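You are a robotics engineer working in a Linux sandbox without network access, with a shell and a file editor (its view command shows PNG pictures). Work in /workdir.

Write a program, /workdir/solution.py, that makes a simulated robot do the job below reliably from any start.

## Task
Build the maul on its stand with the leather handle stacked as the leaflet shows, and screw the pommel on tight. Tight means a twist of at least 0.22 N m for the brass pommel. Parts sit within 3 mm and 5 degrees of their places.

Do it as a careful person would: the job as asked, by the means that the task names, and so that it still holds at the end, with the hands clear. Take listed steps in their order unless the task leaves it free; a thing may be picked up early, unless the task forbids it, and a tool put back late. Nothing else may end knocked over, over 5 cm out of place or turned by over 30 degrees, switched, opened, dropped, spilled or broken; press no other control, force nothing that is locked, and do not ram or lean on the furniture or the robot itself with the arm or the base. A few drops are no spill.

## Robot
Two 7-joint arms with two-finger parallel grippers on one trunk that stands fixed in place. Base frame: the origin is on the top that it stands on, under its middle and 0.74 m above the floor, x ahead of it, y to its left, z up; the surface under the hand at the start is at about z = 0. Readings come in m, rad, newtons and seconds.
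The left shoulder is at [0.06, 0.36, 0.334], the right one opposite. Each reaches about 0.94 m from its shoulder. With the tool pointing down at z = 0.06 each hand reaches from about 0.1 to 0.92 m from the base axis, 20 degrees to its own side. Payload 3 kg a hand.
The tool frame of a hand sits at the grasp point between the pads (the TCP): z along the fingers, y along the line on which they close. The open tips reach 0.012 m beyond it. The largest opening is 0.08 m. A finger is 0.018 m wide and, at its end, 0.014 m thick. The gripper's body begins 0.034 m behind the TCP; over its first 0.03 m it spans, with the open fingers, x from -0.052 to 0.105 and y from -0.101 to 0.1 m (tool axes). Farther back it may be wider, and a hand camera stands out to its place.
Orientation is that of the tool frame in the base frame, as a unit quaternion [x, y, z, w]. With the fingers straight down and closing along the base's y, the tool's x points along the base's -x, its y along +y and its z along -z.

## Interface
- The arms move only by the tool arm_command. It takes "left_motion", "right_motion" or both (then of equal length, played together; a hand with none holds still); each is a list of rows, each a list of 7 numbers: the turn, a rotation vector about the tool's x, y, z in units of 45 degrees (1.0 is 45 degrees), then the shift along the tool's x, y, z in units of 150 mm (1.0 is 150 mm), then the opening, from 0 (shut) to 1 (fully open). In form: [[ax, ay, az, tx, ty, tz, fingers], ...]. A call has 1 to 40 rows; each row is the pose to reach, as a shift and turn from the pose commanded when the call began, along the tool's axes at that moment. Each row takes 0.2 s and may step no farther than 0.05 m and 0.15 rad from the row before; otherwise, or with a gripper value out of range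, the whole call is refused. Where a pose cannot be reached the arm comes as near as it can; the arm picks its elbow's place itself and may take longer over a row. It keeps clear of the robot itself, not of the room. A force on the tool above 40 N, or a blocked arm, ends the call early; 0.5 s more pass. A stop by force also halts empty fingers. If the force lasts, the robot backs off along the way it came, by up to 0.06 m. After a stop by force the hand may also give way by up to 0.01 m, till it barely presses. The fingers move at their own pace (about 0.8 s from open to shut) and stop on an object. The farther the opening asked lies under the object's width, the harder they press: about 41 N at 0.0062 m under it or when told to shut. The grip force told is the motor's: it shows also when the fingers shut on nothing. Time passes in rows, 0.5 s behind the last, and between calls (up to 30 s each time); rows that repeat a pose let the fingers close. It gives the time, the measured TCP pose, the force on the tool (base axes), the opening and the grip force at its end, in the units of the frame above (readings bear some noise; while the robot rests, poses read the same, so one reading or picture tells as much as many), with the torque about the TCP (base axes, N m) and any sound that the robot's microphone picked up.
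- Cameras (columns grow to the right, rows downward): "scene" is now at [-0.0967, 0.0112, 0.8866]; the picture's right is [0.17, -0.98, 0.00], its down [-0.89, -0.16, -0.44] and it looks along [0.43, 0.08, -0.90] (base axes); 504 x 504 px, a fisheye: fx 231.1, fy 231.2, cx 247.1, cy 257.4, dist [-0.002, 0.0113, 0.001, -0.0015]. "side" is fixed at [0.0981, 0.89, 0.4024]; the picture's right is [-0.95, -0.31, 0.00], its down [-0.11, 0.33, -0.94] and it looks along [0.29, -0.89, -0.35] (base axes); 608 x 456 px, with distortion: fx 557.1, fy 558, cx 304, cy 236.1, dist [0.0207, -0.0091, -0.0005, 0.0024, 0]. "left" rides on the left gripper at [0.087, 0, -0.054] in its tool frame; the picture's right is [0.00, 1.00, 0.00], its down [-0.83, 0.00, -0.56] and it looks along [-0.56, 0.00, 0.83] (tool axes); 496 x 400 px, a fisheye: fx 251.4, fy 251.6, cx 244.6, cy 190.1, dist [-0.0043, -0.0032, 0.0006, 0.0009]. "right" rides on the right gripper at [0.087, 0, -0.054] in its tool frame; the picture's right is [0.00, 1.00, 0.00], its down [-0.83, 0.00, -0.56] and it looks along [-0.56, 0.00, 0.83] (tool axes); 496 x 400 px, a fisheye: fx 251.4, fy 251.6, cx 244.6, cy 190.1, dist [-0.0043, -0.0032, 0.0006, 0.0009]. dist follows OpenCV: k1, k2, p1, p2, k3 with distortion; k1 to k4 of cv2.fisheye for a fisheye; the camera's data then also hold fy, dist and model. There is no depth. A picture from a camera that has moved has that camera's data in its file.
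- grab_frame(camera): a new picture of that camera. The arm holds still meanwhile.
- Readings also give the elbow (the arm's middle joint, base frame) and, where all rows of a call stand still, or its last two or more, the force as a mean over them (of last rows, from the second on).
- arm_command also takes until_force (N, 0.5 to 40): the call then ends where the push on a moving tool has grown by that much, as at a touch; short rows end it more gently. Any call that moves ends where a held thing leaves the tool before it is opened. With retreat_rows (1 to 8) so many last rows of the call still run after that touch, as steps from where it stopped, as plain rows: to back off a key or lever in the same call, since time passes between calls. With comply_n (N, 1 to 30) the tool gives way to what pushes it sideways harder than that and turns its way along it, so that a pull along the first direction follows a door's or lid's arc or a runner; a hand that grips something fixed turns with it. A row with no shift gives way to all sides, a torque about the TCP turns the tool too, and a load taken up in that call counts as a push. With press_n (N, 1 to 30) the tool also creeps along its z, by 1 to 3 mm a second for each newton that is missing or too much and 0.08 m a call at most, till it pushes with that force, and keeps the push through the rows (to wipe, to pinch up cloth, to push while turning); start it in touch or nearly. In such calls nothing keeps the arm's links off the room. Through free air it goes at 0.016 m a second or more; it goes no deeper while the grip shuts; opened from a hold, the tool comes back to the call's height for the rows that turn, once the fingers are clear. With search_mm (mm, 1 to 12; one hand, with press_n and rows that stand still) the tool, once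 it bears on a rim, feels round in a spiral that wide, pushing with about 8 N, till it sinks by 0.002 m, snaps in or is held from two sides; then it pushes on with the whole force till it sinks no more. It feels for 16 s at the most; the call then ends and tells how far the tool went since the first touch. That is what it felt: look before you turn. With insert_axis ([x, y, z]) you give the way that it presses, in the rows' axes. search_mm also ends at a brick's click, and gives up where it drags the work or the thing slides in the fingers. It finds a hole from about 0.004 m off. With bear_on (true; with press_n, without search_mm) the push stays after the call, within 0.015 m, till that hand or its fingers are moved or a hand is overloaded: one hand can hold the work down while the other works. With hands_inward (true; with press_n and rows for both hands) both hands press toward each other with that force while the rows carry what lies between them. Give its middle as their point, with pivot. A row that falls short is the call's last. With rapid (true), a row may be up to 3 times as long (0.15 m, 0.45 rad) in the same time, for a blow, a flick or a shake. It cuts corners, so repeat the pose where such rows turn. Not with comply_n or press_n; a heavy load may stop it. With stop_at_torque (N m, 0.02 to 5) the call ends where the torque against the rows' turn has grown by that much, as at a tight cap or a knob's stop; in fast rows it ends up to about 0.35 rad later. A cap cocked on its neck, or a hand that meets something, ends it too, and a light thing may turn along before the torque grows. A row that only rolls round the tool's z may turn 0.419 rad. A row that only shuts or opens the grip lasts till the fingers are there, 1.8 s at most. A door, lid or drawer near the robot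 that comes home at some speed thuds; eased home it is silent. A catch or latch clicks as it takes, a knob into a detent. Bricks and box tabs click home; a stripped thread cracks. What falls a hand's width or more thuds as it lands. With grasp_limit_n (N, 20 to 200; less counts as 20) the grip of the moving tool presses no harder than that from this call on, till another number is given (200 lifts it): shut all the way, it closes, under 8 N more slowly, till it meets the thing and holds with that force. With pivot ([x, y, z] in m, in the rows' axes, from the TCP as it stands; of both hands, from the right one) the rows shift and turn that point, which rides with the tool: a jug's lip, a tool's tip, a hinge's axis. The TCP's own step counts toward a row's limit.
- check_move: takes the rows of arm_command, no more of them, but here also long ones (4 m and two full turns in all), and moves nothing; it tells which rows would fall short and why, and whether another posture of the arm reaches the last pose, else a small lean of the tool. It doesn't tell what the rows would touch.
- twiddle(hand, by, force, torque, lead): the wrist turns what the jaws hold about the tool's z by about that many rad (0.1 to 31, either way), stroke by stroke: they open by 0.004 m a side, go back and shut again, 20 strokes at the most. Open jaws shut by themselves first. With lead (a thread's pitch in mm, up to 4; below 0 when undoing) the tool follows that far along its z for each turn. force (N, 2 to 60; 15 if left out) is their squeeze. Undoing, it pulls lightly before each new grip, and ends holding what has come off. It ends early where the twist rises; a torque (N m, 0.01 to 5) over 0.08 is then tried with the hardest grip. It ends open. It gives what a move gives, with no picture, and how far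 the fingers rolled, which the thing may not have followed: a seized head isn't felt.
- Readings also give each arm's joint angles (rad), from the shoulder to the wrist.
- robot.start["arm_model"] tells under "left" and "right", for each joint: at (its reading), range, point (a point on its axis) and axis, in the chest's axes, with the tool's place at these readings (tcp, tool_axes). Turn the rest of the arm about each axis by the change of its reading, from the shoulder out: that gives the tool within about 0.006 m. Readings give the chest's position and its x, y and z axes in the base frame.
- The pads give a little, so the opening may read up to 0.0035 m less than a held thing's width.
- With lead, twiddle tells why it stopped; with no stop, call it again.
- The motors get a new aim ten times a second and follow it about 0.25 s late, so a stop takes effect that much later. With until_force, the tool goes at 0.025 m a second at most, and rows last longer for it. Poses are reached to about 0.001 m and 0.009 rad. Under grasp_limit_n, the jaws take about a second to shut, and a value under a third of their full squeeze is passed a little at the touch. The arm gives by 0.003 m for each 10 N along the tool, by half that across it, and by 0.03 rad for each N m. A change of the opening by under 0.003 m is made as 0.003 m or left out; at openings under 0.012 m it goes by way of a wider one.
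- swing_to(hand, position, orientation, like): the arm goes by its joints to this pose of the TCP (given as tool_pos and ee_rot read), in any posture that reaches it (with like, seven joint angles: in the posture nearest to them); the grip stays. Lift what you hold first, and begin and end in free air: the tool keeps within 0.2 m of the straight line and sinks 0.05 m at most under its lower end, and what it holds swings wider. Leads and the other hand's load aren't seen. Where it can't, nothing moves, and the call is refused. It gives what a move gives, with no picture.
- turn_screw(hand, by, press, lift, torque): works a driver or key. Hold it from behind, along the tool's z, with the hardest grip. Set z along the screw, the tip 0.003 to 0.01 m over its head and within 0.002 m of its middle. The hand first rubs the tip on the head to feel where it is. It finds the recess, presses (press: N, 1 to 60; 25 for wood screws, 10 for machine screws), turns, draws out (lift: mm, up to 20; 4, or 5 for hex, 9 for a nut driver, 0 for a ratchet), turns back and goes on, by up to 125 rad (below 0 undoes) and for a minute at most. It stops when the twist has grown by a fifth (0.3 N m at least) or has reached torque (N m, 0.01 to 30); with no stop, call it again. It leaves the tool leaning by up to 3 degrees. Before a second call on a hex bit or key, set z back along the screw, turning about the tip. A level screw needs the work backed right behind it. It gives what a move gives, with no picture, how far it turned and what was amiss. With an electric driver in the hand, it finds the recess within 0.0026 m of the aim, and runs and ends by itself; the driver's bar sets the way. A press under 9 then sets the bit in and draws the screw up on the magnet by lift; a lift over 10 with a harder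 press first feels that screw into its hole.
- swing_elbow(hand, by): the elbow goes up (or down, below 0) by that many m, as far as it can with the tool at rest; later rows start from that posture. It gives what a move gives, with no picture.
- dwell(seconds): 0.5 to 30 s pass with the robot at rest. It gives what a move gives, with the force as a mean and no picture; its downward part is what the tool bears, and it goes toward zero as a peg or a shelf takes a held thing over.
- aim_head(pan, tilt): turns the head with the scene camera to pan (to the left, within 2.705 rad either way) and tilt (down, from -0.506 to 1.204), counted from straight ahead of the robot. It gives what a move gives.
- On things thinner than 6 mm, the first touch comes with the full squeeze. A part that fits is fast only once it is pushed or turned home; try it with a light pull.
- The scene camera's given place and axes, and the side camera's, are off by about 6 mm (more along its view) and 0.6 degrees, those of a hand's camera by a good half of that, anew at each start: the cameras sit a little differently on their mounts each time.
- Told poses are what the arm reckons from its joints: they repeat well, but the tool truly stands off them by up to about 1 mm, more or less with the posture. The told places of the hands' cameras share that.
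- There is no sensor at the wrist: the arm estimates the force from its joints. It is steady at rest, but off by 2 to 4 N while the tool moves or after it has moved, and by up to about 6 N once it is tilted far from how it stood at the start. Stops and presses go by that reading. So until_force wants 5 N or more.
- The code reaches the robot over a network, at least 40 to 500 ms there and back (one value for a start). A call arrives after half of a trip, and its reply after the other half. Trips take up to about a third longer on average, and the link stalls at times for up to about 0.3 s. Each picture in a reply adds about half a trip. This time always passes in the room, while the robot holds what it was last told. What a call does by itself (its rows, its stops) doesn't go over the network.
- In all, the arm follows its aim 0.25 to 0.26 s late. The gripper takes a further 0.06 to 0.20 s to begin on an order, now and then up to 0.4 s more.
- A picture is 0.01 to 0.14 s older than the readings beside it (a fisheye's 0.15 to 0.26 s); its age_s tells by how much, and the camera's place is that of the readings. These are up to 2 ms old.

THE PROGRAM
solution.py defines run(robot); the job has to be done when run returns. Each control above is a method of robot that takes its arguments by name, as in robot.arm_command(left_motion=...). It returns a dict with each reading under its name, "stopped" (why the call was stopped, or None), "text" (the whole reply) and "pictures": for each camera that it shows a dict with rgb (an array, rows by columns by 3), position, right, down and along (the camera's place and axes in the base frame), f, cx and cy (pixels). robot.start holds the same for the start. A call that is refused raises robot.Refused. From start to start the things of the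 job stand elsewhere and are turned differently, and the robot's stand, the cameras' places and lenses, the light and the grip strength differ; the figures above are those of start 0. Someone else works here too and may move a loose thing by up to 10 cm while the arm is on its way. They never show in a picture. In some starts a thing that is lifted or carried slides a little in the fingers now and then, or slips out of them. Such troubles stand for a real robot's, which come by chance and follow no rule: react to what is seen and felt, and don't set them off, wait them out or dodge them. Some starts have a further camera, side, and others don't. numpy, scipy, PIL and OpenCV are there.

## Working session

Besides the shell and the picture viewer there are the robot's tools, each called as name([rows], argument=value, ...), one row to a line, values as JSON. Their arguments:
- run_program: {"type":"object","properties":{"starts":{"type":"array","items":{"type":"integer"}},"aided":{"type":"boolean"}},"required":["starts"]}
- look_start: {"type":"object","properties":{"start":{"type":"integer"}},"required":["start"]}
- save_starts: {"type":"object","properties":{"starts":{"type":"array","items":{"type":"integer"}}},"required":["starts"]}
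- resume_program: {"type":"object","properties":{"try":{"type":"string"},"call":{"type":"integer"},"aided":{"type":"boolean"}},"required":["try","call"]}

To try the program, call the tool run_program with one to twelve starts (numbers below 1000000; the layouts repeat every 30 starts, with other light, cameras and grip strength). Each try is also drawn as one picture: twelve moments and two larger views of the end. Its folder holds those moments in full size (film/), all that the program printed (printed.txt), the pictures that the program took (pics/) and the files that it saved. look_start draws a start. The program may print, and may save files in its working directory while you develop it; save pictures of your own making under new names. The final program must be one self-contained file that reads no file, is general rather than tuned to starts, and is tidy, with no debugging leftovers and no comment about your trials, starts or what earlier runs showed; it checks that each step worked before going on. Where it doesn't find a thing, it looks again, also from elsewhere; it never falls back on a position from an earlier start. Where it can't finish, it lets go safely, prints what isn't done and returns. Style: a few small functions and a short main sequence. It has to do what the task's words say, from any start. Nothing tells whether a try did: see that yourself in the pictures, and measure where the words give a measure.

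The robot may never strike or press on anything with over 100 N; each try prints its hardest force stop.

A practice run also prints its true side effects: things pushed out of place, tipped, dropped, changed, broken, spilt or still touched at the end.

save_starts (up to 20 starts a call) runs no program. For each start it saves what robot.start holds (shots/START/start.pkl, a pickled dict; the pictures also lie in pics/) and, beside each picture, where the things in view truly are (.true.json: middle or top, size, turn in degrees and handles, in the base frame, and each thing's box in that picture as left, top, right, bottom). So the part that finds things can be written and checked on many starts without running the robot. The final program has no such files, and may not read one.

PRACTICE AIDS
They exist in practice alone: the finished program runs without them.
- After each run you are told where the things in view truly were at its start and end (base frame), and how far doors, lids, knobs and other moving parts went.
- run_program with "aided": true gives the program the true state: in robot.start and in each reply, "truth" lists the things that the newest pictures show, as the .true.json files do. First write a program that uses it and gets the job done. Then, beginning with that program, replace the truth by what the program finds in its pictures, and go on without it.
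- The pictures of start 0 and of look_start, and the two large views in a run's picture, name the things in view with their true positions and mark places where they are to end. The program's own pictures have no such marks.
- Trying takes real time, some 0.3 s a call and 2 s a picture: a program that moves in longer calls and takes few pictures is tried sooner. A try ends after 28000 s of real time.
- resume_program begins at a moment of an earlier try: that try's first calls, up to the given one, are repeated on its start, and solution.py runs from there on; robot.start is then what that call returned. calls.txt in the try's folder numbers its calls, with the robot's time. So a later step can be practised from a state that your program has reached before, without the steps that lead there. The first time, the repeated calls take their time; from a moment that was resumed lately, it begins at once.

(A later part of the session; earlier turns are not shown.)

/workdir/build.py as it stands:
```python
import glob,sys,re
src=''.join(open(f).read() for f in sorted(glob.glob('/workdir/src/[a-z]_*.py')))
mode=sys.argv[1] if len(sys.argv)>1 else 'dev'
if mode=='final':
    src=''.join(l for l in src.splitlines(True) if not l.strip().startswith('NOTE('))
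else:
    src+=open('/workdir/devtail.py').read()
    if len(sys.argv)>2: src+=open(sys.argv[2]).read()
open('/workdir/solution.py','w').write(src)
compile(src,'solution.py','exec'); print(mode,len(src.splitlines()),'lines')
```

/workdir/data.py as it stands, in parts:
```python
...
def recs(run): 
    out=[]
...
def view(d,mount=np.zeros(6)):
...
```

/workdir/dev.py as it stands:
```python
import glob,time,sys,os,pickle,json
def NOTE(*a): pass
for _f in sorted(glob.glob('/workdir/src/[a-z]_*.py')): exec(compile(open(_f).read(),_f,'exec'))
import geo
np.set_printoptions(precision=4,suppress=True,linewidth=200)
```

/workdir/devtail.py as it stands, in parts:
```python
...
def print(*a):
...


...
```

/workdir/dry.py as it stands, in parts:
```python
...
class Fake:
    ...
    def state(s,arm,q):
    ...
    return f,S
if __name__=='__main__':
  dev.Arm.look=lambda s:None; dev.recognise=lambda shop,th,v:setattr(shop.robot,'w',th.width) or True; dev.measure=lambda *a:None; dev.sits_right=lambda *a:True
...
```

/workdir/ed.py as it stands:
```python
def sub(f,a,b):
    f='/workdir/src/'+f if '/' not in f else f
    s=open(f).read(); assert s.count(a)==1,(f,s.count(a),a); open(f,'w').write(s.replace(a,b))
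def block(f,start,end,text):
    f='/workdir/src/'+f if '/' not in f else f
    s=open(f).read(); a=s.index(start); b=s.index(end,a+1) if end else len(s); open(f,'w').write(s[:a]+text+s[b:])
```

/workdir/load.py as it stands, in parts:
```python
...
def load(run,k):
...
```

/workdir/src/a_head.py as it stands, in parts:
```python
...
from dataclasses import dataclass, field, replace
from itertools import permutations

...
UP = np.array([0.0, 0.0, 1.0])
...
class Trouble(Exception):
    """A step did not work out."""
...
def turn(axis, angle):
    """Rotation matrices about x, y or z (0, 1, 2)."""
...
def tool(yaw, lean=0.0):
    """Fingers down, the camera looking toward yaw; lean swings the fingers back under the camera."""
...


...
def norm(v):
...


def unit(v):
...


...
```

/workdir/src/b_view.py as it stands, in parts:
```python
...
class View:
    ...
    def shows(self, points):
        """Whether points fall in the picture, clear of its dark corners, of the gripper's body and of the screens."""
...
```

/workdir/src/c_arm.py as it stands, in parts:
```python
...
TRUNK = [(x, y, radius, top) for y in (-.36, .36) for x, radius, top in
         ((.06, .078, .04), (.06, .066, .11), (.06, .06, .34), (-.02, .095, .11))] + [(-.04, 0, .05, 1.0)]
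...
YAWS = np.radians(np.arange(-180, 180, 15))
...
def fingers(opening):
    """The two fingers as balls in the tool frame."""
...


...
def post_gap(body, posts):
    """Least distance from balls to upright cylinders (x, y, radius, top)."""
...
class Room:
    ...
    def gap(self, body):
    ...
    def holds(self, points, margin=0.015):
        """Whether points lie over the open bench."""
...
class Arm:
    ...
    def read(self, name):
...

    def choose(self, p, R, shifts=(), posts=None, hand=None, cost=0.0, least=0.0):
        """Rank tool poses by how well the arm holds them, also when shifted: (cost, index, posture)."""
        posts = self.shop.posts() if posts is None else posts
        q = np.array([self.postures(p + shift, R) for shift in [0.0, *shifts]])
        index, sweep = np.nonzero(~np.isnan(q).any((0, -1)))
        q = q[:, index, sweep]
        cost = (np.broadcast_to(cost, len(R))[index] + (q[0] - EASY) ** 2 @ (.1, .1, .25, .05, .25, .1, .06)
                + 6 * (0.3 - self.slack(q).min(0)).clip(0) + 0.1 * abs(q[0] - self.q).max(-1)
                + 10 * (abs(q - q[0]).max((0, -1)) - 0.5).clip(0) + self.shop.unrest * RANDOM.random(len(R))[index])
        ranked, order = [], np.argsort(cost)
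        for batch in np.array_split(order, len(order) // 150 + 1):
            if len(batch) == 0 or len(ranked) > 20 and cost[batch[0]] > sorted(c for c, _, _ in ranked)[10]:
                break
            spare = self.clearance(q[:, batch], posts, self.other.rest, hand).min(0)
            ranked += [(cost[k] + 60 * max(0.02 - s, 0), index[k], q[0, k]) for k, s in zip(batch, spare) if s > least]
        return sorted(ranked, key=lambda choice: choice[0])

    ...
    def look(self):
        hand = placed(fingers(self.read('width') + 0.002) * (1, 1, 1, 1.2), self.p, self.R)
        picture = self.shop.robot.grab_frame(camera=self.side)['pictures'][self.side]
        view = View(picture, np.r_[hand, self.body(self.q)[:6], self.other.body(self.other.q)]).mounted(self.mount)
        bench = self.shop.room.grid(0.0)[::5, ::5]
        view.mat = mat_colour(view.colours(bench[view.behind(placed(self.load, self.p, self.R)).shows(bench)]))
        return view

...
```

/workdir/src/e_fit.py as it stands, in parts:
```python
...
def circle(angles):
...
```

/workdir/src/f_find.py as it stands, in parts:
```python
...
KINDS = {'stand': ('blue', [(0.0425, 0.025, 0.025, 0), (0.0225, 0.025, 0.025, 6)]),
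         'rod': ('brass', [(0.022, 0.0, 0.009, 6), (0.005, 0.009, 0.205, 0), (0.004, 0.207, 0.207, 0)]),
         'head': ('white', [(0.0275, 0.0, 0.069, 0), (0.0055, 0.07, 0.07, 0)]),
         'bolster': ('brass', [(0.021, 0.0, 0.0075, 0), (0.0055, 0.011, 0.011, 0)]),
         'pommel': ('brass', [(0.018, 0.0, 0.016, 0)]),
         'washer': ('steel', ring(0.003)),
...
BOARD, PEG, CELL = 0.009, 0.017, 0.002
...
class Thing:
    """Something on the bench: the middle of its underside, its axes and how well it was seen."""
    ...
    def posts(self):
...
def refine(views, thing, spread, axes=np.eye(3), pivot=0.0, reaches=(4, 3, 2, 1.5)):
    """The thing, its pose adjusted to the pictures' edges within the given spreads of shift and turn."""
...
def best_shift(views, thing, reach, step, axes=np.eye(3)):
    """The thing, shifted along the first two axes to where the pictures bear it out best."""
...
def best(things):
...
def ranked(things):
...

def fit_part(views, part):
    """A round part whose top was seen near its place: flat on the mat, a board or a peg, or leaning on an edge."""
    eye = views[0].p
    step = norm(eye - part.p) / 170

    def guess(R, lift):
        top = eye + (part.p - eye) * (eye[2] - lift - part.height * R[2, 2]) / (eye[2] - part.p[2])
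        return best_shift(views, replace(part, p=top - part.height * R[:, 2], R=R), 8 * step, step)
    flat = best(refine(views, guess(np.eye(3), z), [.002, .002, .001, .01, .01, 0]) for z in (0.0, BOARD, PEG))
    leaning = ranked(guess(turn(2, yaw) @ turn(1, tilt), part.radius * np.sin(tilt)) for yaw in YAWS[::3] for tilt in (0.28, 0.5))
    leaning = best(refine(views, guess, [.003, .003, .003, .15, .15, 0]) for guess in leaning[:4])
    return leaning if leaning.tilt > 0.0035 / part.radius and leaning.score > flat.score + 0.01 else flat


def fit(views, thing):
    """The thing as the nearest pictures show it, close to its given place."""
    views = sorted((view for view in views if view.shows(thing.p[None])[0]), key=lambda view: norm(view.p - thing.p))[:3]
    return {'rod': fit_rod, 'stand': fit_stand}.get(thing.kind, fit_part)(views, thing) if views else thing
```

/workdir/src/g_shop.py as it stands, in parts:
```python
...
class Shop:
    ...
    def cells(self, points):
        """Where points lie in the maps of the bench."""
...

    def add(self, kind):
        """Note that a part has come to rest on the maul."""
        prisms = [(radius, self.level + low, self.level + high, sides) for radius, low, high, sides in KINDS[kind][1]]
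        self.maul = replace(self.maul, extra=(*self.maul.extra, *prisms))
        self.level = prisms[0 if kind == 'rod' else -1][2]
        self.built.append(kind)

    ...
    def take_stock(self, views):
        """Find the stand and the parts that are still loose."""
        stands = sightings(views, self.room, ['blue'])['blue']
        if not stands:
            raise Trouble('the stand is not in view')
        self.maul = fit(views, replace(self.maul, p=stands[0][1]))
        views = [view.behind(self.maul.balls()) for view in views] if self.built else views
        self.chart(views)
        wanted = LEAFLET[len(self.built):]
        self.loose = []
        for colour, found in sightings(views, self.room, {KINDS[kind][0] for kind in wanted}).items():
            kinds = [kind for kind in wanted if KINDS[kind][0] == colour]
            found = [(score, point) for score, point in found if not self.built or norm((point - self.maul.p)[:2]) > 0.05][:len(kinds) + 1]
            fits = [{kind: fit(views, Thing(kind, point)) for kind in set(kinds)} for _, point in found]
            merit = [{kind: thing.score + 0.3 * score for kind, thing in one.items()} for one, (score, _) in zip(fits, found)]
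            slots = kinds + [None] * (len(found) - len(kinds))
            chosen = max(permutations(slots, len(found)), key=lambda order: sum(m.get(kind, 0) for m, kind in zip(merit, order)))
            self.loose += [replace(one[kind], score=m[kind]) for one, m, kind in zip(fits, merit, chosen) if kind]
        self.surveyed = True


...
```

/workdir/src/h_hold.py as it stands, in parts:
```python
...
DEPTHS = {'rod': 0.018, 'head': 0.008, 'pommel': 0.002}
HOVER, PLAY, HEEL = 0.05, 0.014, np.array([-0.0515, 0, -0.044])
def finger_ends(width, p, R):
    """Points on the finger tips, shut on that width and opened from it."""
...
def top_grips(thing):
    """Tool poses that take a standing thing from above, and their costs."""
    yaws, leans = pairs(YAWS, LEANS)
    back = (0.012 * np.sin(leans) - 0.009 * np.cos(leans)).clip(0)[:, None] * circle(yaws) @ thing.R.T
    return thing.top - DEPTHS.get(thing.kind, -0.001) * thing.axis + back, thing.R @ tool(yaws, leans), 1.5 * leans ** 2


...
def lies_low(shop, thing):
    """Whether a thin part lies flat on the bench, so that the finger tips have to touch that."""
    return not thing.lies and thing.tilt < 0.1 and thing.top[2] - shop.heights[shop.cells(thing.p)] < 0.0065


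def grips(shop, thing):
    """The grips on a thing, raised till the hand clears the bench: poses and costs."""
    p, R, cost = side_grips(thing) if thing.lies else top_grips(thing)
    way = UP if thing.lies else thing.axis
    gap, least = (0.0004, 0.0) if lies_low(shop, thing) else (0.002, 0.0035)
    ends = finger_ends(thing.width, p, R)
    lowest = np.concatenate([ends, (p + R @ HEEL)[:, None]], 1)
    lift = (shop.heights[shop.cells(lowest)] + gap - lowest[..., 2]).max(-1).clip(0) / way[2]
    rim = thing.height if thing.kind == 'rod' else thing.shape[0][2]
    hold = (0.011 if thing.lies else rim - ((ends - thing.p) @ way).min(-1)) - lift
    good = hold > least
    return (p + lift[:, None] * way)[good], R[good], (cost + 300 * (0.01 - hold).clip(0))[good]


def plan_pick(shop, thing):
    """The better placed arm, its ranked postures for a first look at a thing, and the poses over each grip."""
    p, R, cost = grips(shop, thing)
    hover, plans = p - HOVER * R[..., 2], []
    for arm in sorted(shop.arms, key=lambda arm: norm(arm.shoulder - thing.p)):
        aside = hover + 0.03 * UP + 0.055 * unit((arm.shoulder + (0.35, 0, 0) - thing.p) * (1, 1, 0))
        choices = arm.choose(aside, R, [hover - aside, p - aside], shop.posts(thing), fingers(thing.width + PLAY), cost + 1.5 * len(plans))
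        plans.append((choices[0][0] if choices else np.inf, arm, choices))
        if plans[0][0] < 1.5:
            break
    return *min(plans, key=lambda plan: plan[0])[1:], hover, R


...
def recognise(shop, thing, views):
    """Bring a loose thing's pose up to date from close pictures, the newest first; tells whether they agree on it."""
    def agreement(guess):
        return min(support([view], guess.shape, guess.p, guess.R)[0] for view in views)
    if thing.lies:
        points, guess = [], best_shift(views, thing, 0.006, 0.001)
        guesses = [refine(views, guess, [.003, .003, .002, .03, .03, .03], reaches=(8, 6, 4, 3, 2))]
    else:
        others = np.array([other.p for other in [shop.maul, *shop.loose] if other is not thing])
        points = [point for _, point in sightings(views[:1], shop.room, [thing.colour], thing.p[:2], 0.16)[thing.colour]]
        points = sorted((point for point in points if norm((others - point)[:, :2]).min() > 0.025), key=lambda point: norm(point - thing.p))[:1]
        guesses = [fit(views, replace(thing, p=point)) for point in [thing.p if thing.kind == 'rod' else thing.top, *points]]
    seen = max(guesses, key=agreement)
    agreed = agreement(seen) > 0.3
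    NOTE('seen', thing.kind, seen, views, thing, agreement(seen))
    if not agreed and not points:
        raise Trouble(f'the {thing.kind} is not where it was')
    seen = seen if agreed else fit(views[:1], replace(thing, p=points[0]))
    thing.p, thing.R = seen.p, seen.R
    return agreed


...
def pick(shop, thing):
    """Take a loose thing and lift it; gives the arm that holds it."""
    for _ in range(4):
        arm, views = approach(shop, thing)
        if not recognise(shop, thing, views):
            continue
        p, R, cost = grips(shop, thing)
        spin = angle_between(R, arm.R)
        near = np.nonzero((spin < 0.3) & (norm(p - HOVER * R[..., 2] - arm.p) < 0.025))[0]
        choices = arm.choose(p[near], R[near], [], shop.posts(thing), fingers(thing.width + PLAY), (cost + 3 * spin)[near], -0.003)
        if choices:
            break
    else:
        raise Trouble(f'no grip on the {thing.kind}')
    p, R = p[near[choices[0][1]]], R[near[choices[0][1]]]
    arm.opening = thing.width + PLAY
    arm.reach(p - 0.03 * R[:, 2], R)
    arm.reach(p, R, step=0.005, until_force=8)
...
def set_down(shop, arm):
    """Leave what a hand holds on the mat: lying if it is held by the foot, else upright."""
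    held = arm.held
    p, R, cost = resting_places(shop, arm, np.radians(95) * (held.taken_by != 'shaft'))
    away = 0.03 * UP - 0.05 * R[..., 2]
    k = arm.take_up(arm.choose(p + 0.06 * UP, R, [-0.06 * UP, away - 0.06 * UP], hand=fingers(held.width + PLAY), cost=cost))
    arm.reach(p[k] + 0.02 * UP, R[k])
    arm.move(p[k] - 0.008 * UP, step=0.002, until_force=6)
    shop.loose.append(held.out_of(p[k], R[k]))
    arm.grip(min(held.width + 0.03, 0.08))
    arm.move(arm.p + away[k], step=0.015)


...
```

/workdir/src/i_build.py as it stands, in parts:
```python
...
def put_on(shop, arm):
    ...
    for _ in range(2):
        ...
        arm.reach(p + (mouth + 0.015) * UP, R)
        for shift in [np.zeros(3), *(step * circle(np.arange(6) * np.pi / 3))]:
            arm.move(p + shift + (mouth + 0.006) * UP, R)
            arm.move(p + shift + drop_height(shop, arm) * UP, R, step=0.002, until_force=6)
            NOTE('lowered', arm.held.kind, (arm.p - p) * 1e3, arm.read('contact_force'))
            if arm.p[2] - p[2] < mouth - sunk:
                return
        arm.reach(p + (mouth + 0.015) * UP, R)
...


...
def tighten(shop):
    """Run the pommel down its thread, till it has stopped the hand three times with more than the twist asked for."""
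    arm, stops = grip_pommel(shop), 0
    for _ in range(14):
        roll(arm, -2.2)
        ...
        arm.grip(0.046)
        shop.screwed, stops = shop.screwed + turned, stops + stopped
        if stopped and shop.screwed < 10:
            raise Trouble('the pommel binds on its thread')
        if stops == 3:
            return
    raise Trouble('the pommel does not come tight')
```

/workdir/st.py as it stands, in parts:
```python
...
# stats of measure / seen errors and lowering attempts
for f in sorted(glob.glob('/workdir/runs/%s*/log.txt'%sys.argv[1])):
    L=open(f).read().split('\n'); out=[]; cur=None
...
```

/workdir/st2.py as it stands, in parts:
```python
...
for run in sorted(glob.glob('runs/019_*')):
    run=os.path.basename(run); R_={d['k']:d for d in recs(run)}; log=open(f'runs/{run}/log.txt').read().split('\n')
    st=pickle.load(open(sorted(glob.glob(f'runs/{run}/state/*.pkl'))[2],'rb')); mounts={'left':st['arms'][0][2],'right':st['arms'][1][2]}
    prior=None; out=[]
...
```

View /workdir/runs/024_start45/film.png

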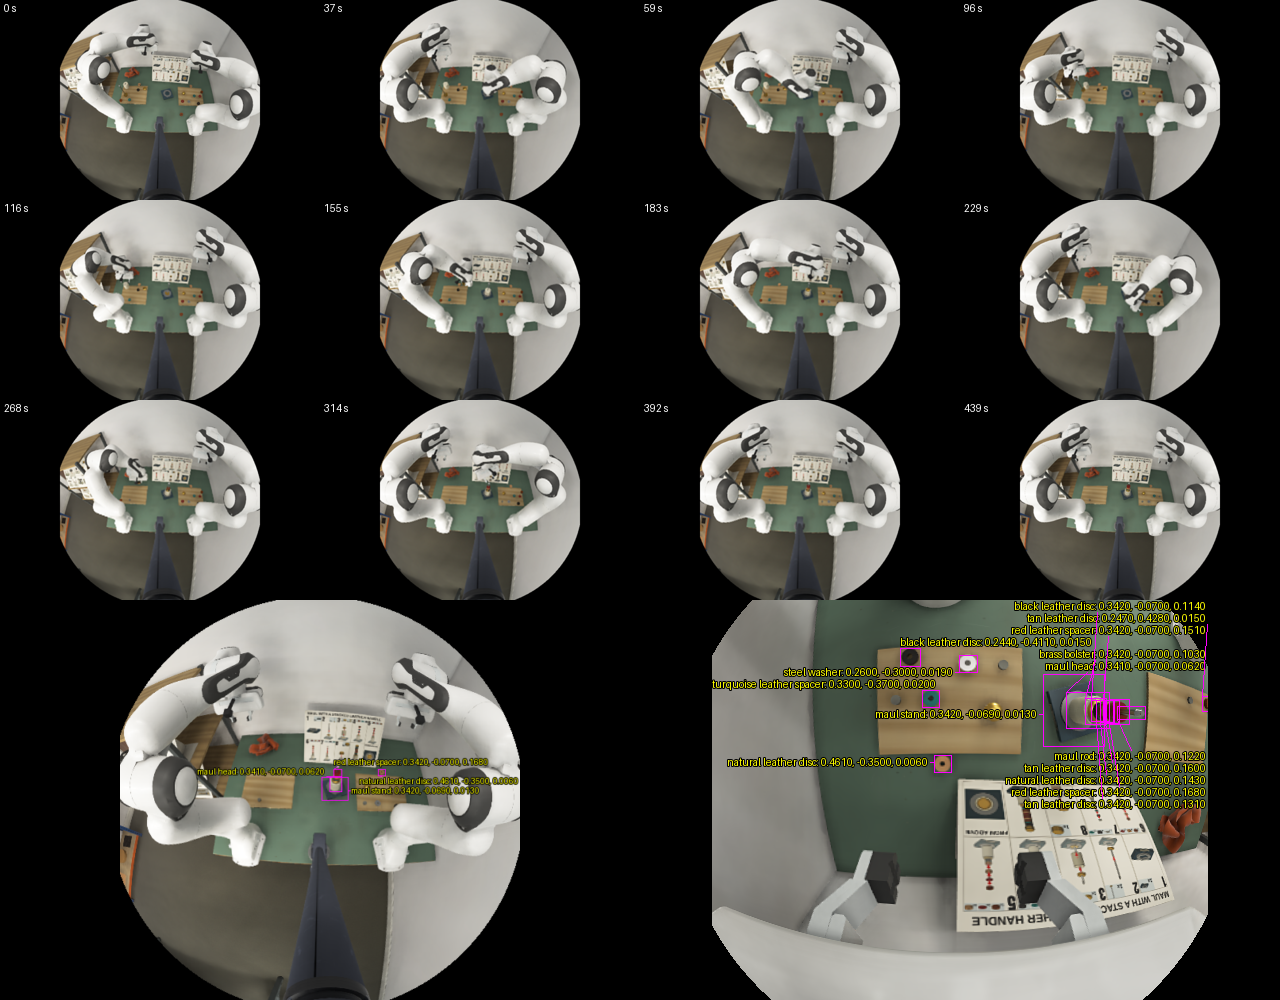

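```bash
cd /workdir && cat > seen.py <<'EOF'
from load import *
import re
def seens(run):
    """(k, shop, prior thing, views, truth list) for each recognise call"""
    log=open(f'runs/{run}/log.txt').read(); R={d['k']:d for d in recs(run)}; ks=sorted(R)
    states=sorted(int(f[-7:-4]) for f in glob.glob(f'runs/{run}/state/*.pkl'))
    for m in re.finditer(r'NOTE (\d+) seen ([a-z ]+) \[[a-z ]+ p\[(.*?)\] tilt([\d.]+).*?\] \[[a-z ]+ p\[(.*?)\] tilt([\d.]+)',log):
        k=int(m[1]); kind=m[2]; yield k,kind,np.array(m[3].split(),float),float(m[4]),np.array(m[5].split(),float),[R[k],R[ks[ks.index(k)-1]]],max(s for s in states if s<k)
def mk(S,d):
    arm=getattr(S,d['side']); S.readings.update(d['read']); S.robot.grab_frame=lambda camera:{'pictures':{camera:d['pic']}}; arm.held=None
    return arm.look()
if __name__=='__main__':
  for run in sorted(os.path.basename(r) for r in glob.glob('runs/%s*'%sys.argv[1])):
    for k,kind,p,tilt,prior,ds,sk in seens(run):
        if kind=='rod' or tilt<3: continue
        f,S=load(run,sk); views=[mk(S,d) for d in ds]; part=Thing(kind,p+KINDS[kind][1][-1][2]*UP)
        eye=views[0].p; step=norm(eye-part.p)/170
        def guess(R, lift):
            top = eye + (part.p - eye) * (eye[2] - lift - part.height * R[2, 2]) / (eye[2] - part.p[2])
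            return best_shift(views, replace(part, p=top - part.height * R[:, 2], R=R), 8 * step, step)
        flat = best(refine(views, guess(np.eye(3), z), [.002, .002, .001, .01, .01, 0]) for z in (0.0, BOARD, PEG))
        leaning = ranked(guess(turn(2, yaw) @ turn(1, tilt), part.radius * np.sin(tilt)) for yaw in YAWS[::3] for tilt in (0.28, 0.5))
        leaning = best(refine(views, guess, [.003, .003, .003, .15, .15, 0]) for guess in leaning[:4])
        ring=circle(YAWS); h=S.heights[S.cells(leaning.p+(part.radius+0.003)*ring)]
        d=unit(leaning.axis*(1,1,0)); hh=[S.heights[S.cells(leaning.p+s*d*(part.radius+0.002))]*1e3 for s in (-1,1)]
        print(run[9:],k,kind,'tilt %.0f/%.0f z %.1f sc %.3f flat %.3f'%(tilt,np.degrees(leaning.tilt),leaning.p[2]*1e3,leaning.score,flat.score),'edge %.2f'%(h>0).mean(),np.round(hh))
EOF
python seen.py 024
```

```text
36 72 head tilt 14/17 z 5.3 sc 0.237 flat 0.254 edge 0.12 [0. 0.]
36 164 natural disc tilt 25/25 z 8.3 sc 0.670 flat 0.510 edge 0.29 [9. 0.]
36 201 tan disc tilt 28/28 z 7.2 sc 0.551 flat 0.429 edge 0.46 [9. 0.]
36 255 tan disc tilt 27/27 z 8.2 sc 0.575 flat 0.358 edge 0.54 [9. 0.]
39 70 bolster tilt 19/19 z 6.6 sc 0.638 flat 0.485 edge 0.46 [9. 0.]
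41 88 black disc tilt 19/19 z 7.5 sc 0.550 flat 0.450 edge 0.29 [9. 0.]
42 304 pommel tilt 11/11 z 8.8 sc 0.480 flat 0.455 edge 1.00 [9. 9.]
43 337 pommel tilt 16/16 z 8.9 sc 0.533 flat 0.519 edge 1.00 [9. 9.]
48 52 head tilt 17/28 z 13.3 sc 0.231 flat 0.248 edge 0.00 [0. 0.]
48 123 tan disc tilt 26/26 z 7.8 sc 0.642 flat 0.460 edge 0.29 [9. 0.]
48 202 tan disc tilt 28/28 z 7.5 sc 0.581 flat 0.430 edge 0.54 [9. 0.]
48 329 pommel tilt 28/28 z 8.2 sc 0.478 flat 0.358 edge 0.54 [9. 0.]
48 334 pommel tilt 29/30 z 8.8 sc 0.417 flat 0.367 edge 0.46 [0. 0.]
```

```bash
cd /workdir && cat > tq.py <<'EOF'
import pickle,glob,sys,numpy as np
for f in sorted(glob.glob('runs/%s*/all.pkl'%sys.argv[1])):
    fh=open(f,'rb'); L=[]
    while True:
        try: L.append(pickle.load(fh))
        except EOFError: break
    out=[]
    for i,(k,name,tag,kw,r) in enumerate(L[:-1]):
        if 'stop_at_torque' in kw:
            s='left' if 'left_motion' in kw else 'right'
            tz=lambda j:L[j][4][s+'_ft_torque'][2]
            out.append('%s%.2f/%.2f/%.2f'%('*' if r['stopped'] else '',tz(i-1),tz(i),tz(i+1)))
            g=r[s+'_grasp_force']; txt=r['stopped']
    if out: print(f[5:-8],g,' '.join(out))
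print(txt)
EOF
python tq.py 024
```

```text
024_start36 21.0 0.15/0.09/0.16 0.09/0.09/0.09 0.05/0.05/0.06 0.18/0.08/0.07 *0.09/0.12/0.12 *0.11/0.11/0.16 *0.08/0.08/0.11
024_start37 32.2 0.07/0.16/0.00 0.12/0.17/0.08 -0.03/0.23/0.03 0.04/0.03/0.19 *0.25/-0.16/0.07 *0.16/-0.22/0.12 *0.12/-0.10/0.11
024_start39 40.3 0.04/-0.03/-0.01 0.11/0.03/0.06 0.09/-0.01/-0.02 0.09/0.03/0.06 *0.03/0.07/0.02 *0.01/-0.24/-0.09 *0.02/0.05/0.07
024_start41 41.3 -0.03/-0.12/-0.13 0.10/-0.05/-0.09 -0.18/0.03/0.03 -0.05/-0.11/-0.08 *-0.03/-0.16/-0.09 *0.15/-0.05/-0.02 *-0.05/-0.30/0.01
024_start43 40.3 -0.03/0.19/0.15 -0.06/0.16/0.13 -0.01/-0.01/0.01 0.06/-0.06/-0.02 *0.23/-0.24/0.09 *0.02/-0.26/-0.10 *0.00/-0.09/0.03
024_start48 23.0 -0.07/0.10/0.14 0.12/0.20/0.21 0.10/-0.12/-0.08 *-0.14/0.09/0.06 0.18/0.00/0.04 *-0.05/-0.03/-0.03 *0.03/-0.08/-0.02
stopped in row 4 (left hand): the torque grew by the amount asked; the commanded pose is now the measured one
```

```bash
cd /workdir && cat > e1.py <<'EOF'
from ed import *
sub('f_find.py','def fit_part(views, part):','def fit_part(views, part, ground):')
sub('f_find.py',"    return leaning if leaning.tilt > 0.0035 / part.radius and leaning.score > flat.score + 0.01 else flat\n",
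"""    at_edge = np.ptp(ground(leaning.p + (part.radius + 0.003) * circle(YAWS))) > 0
    return leaning if leaning.tilt > 0.0035 / part.radius and leaning.score > flat.score + (0.01 if at_edge else 0.06) else flat
""")
block('f_find.py','def fit(views, thing):',None,'''def fit(shop, views, thing):
    """The thing as the nearest pictures show it, close to its given place."""
    views = sorted((view for view in views if view.shows(thing.p[None])[0]), key=lambda view: norm(view.p - thing.p))[:3]
    fitter = {'rod': fit_rod, 'stand': fit_stand}.get(thing.kind, partial(fit_part, ground=shop.ground))
    return fitter(views, thing) if views else thing
''')
sub('a_head.py','from itertools','from functools import partial\nfrom itertools')
sub('g_shop.py','self.maul = fit(views,','self.maul = fit(self, views,')
sub('g_shop.py','{kind: fit(views,','{kind: fit(self, views,')
sub('g_shop.py','    def add(self, kind):','''    def ground(self, points):
        return self.heights[self.cells(points)]

    def add(self, kind):''')
sub('h_hold.py','guesses = [fit(views,','guesses = [fit(shop, views,')
sub('h_hold.py','else fit(views[:1],','else fit(shop, views[:1],')
sub('h_hold.py','shop.heights[shop.cells(thing.p)]','shop.ground(thing.p)')
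sub('h_hold.py','shop.heights[shop.cells(lowest)]','shop.ground(lowest)')
sub('h_hold.py',"thing.R @ tool(yaws, leans), 1.5 * leans ** 2","thing.R @ tool(yaws, leans), cost")
sub('h_hold.py',"    return thing.top - DEPTHS","    cost = (14 if thing.kind == 'pommel' else 1.5) * leans ** 2\n    return thing.top - DEPTHS")
# soft limits
sub('c_arm.py','cost=0.0, least=0.0):','cost=0.0, least=-0.005):')
sub('c_arm.py','(cost[k] + 60 * max(0.02 - s, 0), index[k]','(cost[k] + 60 * max(0.02 - s, 0) + 1000 * max(-s, 0), index[k]')
sub('h_hold.py','(cost + 3 * spin)[near], -0.003)','(cost + 3 * spin)[near], -0.007)')
# set down
sub('h_hold.py',"    away = 0.03 * UP - 0.05 * R[..., 2]\n","    p[:, 2] += (0.002 - finger_ends(held.width, p, R)[..., 2].min(-1)).clip(0)\n    away = 0.03 * UP - 0.05 * R[..., 2]\n")
# sinking
sub('i_build.py',"""        for shift in [np.zeros(3), *(step * circle(np.arange(6) * np.pi / 3))]:
""","""        rim = mouth
        for shift in [0.0, *(step * circle(np.arange(6) * np.pi / 3)), 0.0]:
""")
sub('i_build.py',"""            if arm.p[2] - p[2] < mouth - sunk:
""","""            rim = max(rim, arm.p[2] - p[2])
            if arm.p[2] - p[2] < rim - sunk:
""")
sub('i_build.py',"""        shop.screwed, stops = shop.screwed + turned, stops + stopped
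        if stopped and shop.screwed < 10:
            raise Trouble('the pommel binds on its thread')
        if stops == 3:
            return
""","""        shop.screwed, stops = shop.screwed + turned, (stops + 1) * stopped
        if stops == 3 and shop.screwed < 12:
            raise Trouble('the pommel binds on its thread')
        if stops == 3:
            return
""")
sub('i_build.py','for _ in range(14):','for _ in range(16):')
sub('i_build.py','stopped the hand three times with','stopped the hand three times running with')
EOF
python e1.py && grep -n "fit(" src/*.py | grep -v "def " | cut -c1-150
```

```text
src/g_shop.py:74:        self.maul = fit(self, views, replace(self.maul, p=stands[0][1]))
src/g_shop.py:82:            fits = [{kind: fit(self, views, Thing(kind, point)) for kind in set(kinds)} for _, point in found]
src/h_hold.py:95:        guesses = [fit(shop, views, replace(thing, p=point)) for point in [thing.p if thing.kind == 'rod' else thing.top, *points]]
src/h_hold.py:101:    seen = seen if agreed else fit(shop, views[:1], replace(thing, p=points[0]))
```

```bash
cd /workdir && cat > e1.py <<'EOF'
from ed import *
sub('h_hold.py',"""        choices = arm.choose(aside, R, [hover - aside, p - aside], shop.posts(thing), fingers(thing.width + PLAY), cost + 1.5 * len(plans))
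""","""        choices = arm.choose(aside, R, [hover - aside, p - aside], shop.posts(thing), fingers(thing.width + PLAY),
                             cost + 1.5 * len(plans), 0.0 if thing.lies and shop.unrest < 2 else -0.005)
""")
EOF
python e1.py; cat > mc.py <<'EOF'
from load import *
rng=np.random.default_rng(int(sys.argv[1])); bad=0;n=0;t0=time.time()
runs=sorted(os.path.basename(r) for r in glob.glob('runs/024_*'))
while time.time()-t0<400:
    run=rng.choice(runs); ks=sorted(int(f[-7:-4]) for f in glob.glob(f'runs/{run}/state/*.pkl'))
    f,S=load(run,ks[4])
    for a in S.arms: S.readings.update(f.state(a,a.rest))
    for _ in range(10):
        th=S.loose[rng.integers(len(S.loose))]; old=th.p,th.R
        p=th.p+0.1*np.sqrt(rng.random())*circle(rng.random(1)*7)[0]
        g=S.ground(p+th.radius*circle(YAWS))
        if np.ptp(g)>0 or g[0]>0.01 or not S.room.holds(p[None],0.025)[0] or post_gap(np.r_[p[:2],0,0][None],S.posts(th))<0.025: continue
        th.p,th.R=np.r_[p[:2],g[0]],np.eye(3); n+=1
        arm,ch,_,_=plan_pick(S,th)
        if not ch or ch[0][0]>6: bad+=not ch; print(run[9:],th.kind,th.p.round(3),'%.1f'%ch[0][0] if ch else 'NONE',len(grips(S,th)[0]),'room %.3f trunk %.3f'%(S.room.gap(np.r_[th.p[:2],0,0][None]),post_gap(np.r_[th.p[:2],0,0][None],TRUNK)),flush=True)
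        th.p,th.R=old
print(n,bad)
EOF
(python mc.py 1 > /tmp/m1.txt & python mc.py 2 > /tmp/m2.txt; wait; cat /tmp/m1.txt /tmp/m2.txt | sort -k6 | awk 'NR%2' | head -70; tail -qn1 /tmp/m1.txt /tmp/m2.txt)
```

```text
1291 45
36 black disc [0.189 0.4   0.   ] 7.1 51 room 0.309 trunk 0.056
48 pommel [ 0.535 -0.18   0.   ] NONE 144 room 0.026 trunk 0.430
37 black disc [ 0.17  -0.287  0.   ] 8.6 137 room 0.247 trunk 0.054
36 tan disc [ 0.19  -0.347  0.   ] NONE 66 room 0.183 trunk 0.053
48 pommel [ 0.537 -0.205  0.   ] 10.2 144 room 0.051 trunk 0.423
48 pommel [ 0.536 -0.189  0.   ] 14.5 144 room 0.035 trunk 0.428
41 black disc [0.191 0.39  0.   ] 8.6 51 room 0.315 trunk 0.057
45 pommel [ 0.327 -0.159  0.   ] 9.7 34 room 0.147 trunk 0.256
45 washer [ 0.168 -0.298  0.   ] NONE 113 room 0.286 trunk 0.046
39 turquoise spacer [0.172 0.37  0.   ] NONE 137 room 0.307 trunk 0.035
37 natural disc [0.156 0.28  0.   ] NONE 139 room 0.324 trunk 0.047
45 washer [ 0.194 -0.345  0.   ] NONE 33 room 0.262 trunk 0.056
45 washer [ 0.186 -0.346  0.   ] NONE 53 room 0.269 trunk 0.049
41 tan disc [ 0.051 -0.054  0.   ] 7.0 144 room 0.426 trunk 0.056
39 tan disc [ 0.034 -0.215  0.   ] 6.2 144 room 0.323 trunk 0.060
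42 black disc [ 0.029 -0.219  0.   ] NONE 144 room 0.303 trunk 0.054
39 tan disc [ 0.028 -0.243  0.   ] NONE 144 room 0.295 trunk 0.031
37 tan disc [ 0.068 -0.254  0.   ] NONE 144 room 0.280 trunk 0.028
43 tan disc [ 0.094 -0.255  0.   ] NONE 144 room 0.291 trunk 0.033
37 tan disc [ 0.078 -0.257  0.   ] NONE 144 room 0.277 trunk 0.027
42 black disc [ 0.102 -0.261  0.   ] NONE 144 room 0.261 trunk 0.029
43 tan disc [ 0.113 -0.263  0.   ] NONE 144 room 0.283 trunk 0.033
36 tan disc [ 0.143 -0.279  0.   ] NONE 144 room 0.251 trunk 0.038
48 black disc [ 0.182 -0.282  0.   ] 7.7 83 room 0.252 trunk 0.067
48 black disc [ 0.198 -0.285  0.   ] NONE 29 room 0.249 trunk 0.079
39 tan disc [ 0.171 -0.288  0.   ] 9.0 137 room 0.250 trunk 0.054
39 tan disc [ 0.166 -0.293  0.   ] NONE 137 room 0.245 trunk 0.047
39 tan disc [ 0.143 -0.293  0.   ] NONE 144 room 0.245 trunk 0.028
36 tan disc [ 0.155 -0.296  0.   ] NONE 141 room 0.234 trunk 0.037
42 tan disc [ 0.183 -0.305  0.   ] 6.6 73 room 0.217 trunk 0.056
48 tan disc [ 0.177 -0.312  0.   ] NONE 133 room 0.222 trunk 0.049
37 tan disc [ 0.182 -0.319  0.   ] NONE 97 room 0.215 trunk 0.050
48 tan disc [ 0.184 -0.325  0.   ] NONE 73 room 0.209 trunk 0.051
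42 tan disc [ 0.184 -0.331  0.   ] NONE 73 room 0.191 trunk 0.049
36 tan disc [ 0.172 -0.345  0.   ] NONE 138 room 0.185 trunk 0.035
43 black disc [ 0.186 -0.353  0.   ] NONE 72 room 0.193 trunk 0.049
45 black disc [ 0.179 -0.372  0.   ] NONE 133 room 0.270 trunk 0.041
45 black disc [ 0.182 -0.375  0.   ] NONE 93 room 0.267 trunk 0.045
36 tan disc [ 0.164 -0.386  0.   ] NONE 142 room 0.144 trunk 0.029
48 tan disc [ 0.255 -0.401  0.   ] NONE 29 room 0.133 trunk 0.121
45 black disc [ 0.165 -0.433  0.   ] NONE 139 room 0.209 trunk 0.050
45 red spacer [ 0.272 -0.502  0.   ] 6.6 35 room 0.140 trunk 0.177
36 turquoise spacer [0.178 0.421 0.   ] 10.0 99 room 0.291 trunk 0.055
48 turquoise spacer [0.197 0.359 0.   ] 6.1 29 room 0.282 trunk 0.059
42 natural disc [0.182 0.302 0.   ] 6.9 50 room 0.322 trunk 0.057
43 natural disc [0.188 0.322 0.   ] 7.8 48 room 0.332 trunk 0.056
41 turquoise spacer [0.192 0.346 0.   ] 9.6 49 room 0.330 trunk 0.055
37 natural disc [0.17  0.333 0.   ] NONE 113 room 0.333 trunk 0.035
37 turquoise spacer [0.169 0.407 0.   ] NONE 131 room 0.290 trunk 0.041
37 turquoise spacer [0.165 0.437 0.   ] NONE 137 room 0.264 trunk 0.053
36 black disc [0.171 0.331 0.   ] NONE 137 room 0.286 trunk 0.037
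37 tan disc [0.162 0.405 0.   ] NONE 137 room 0.295 trunk 0.033
39 turquoise spacer [0.173 0.402 0.   ] NONE 137 room 0.307 trunk 0.043
43 natural disc [0.162 0.311 0.   ] NONE 137 room 0.352 trunk 0.035
37 natural disc [0.163 0.281 0.   ] NONE 138 room 0.318 trunk 0.052
36 turquoise spacer [0.163 0.425 0.   ] NONE 139 room 0.291 trunk 0.044
45 tan disc [0.155 0.439 0.   ] NONE 141 room 0.156 trunk 0.045
48 tan disc [0.136 0.462 0.   ] NONE 144 room 0.257 trunk 0.049
45 turquoise spacer [0.186 0.371 0.   ] NONE 49 room 0.203 trunk 0.049
37 turquoise spacer [0.182 0.376 0.   ] NONE 49 room 0.316 trunk 0.045
45 turquoise spacer [0.185 0.398 0.   ] NONE 51 room 0.178 trunk 0.052
39 turquoise spacer [0.185 0.358 0.   ] NONE 69 room 0.294 trunk 0.047
42 natural disc [0.178 0.327 0.   ] NONE 69 room 0.332 trunk 0.044
36 turquoise spacer [0.182 0.376 0.   ] NONE 82 room 0.300 trunk 0.046
45 tan disc [0.177 0.363 0.   ] NONE 91 room 0.214 trunk 0.039
1338 51
1291 45
```

```bash
cd /workdir && python build.py dev && timeout 300 python dry.py 0 14 25 17
```

```text
dev 1312 lines
0 rodL29 turL48 tanR47 swings 56 6s
14 rodL14 blaR48 turL47 tanR54 swings 55 6s
17 rodL120 rodR86 rodL39 turL47 natL48 pomL0 swings 70 11s
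25 rodL30 turL48 tanR54 swings 58 7s
```

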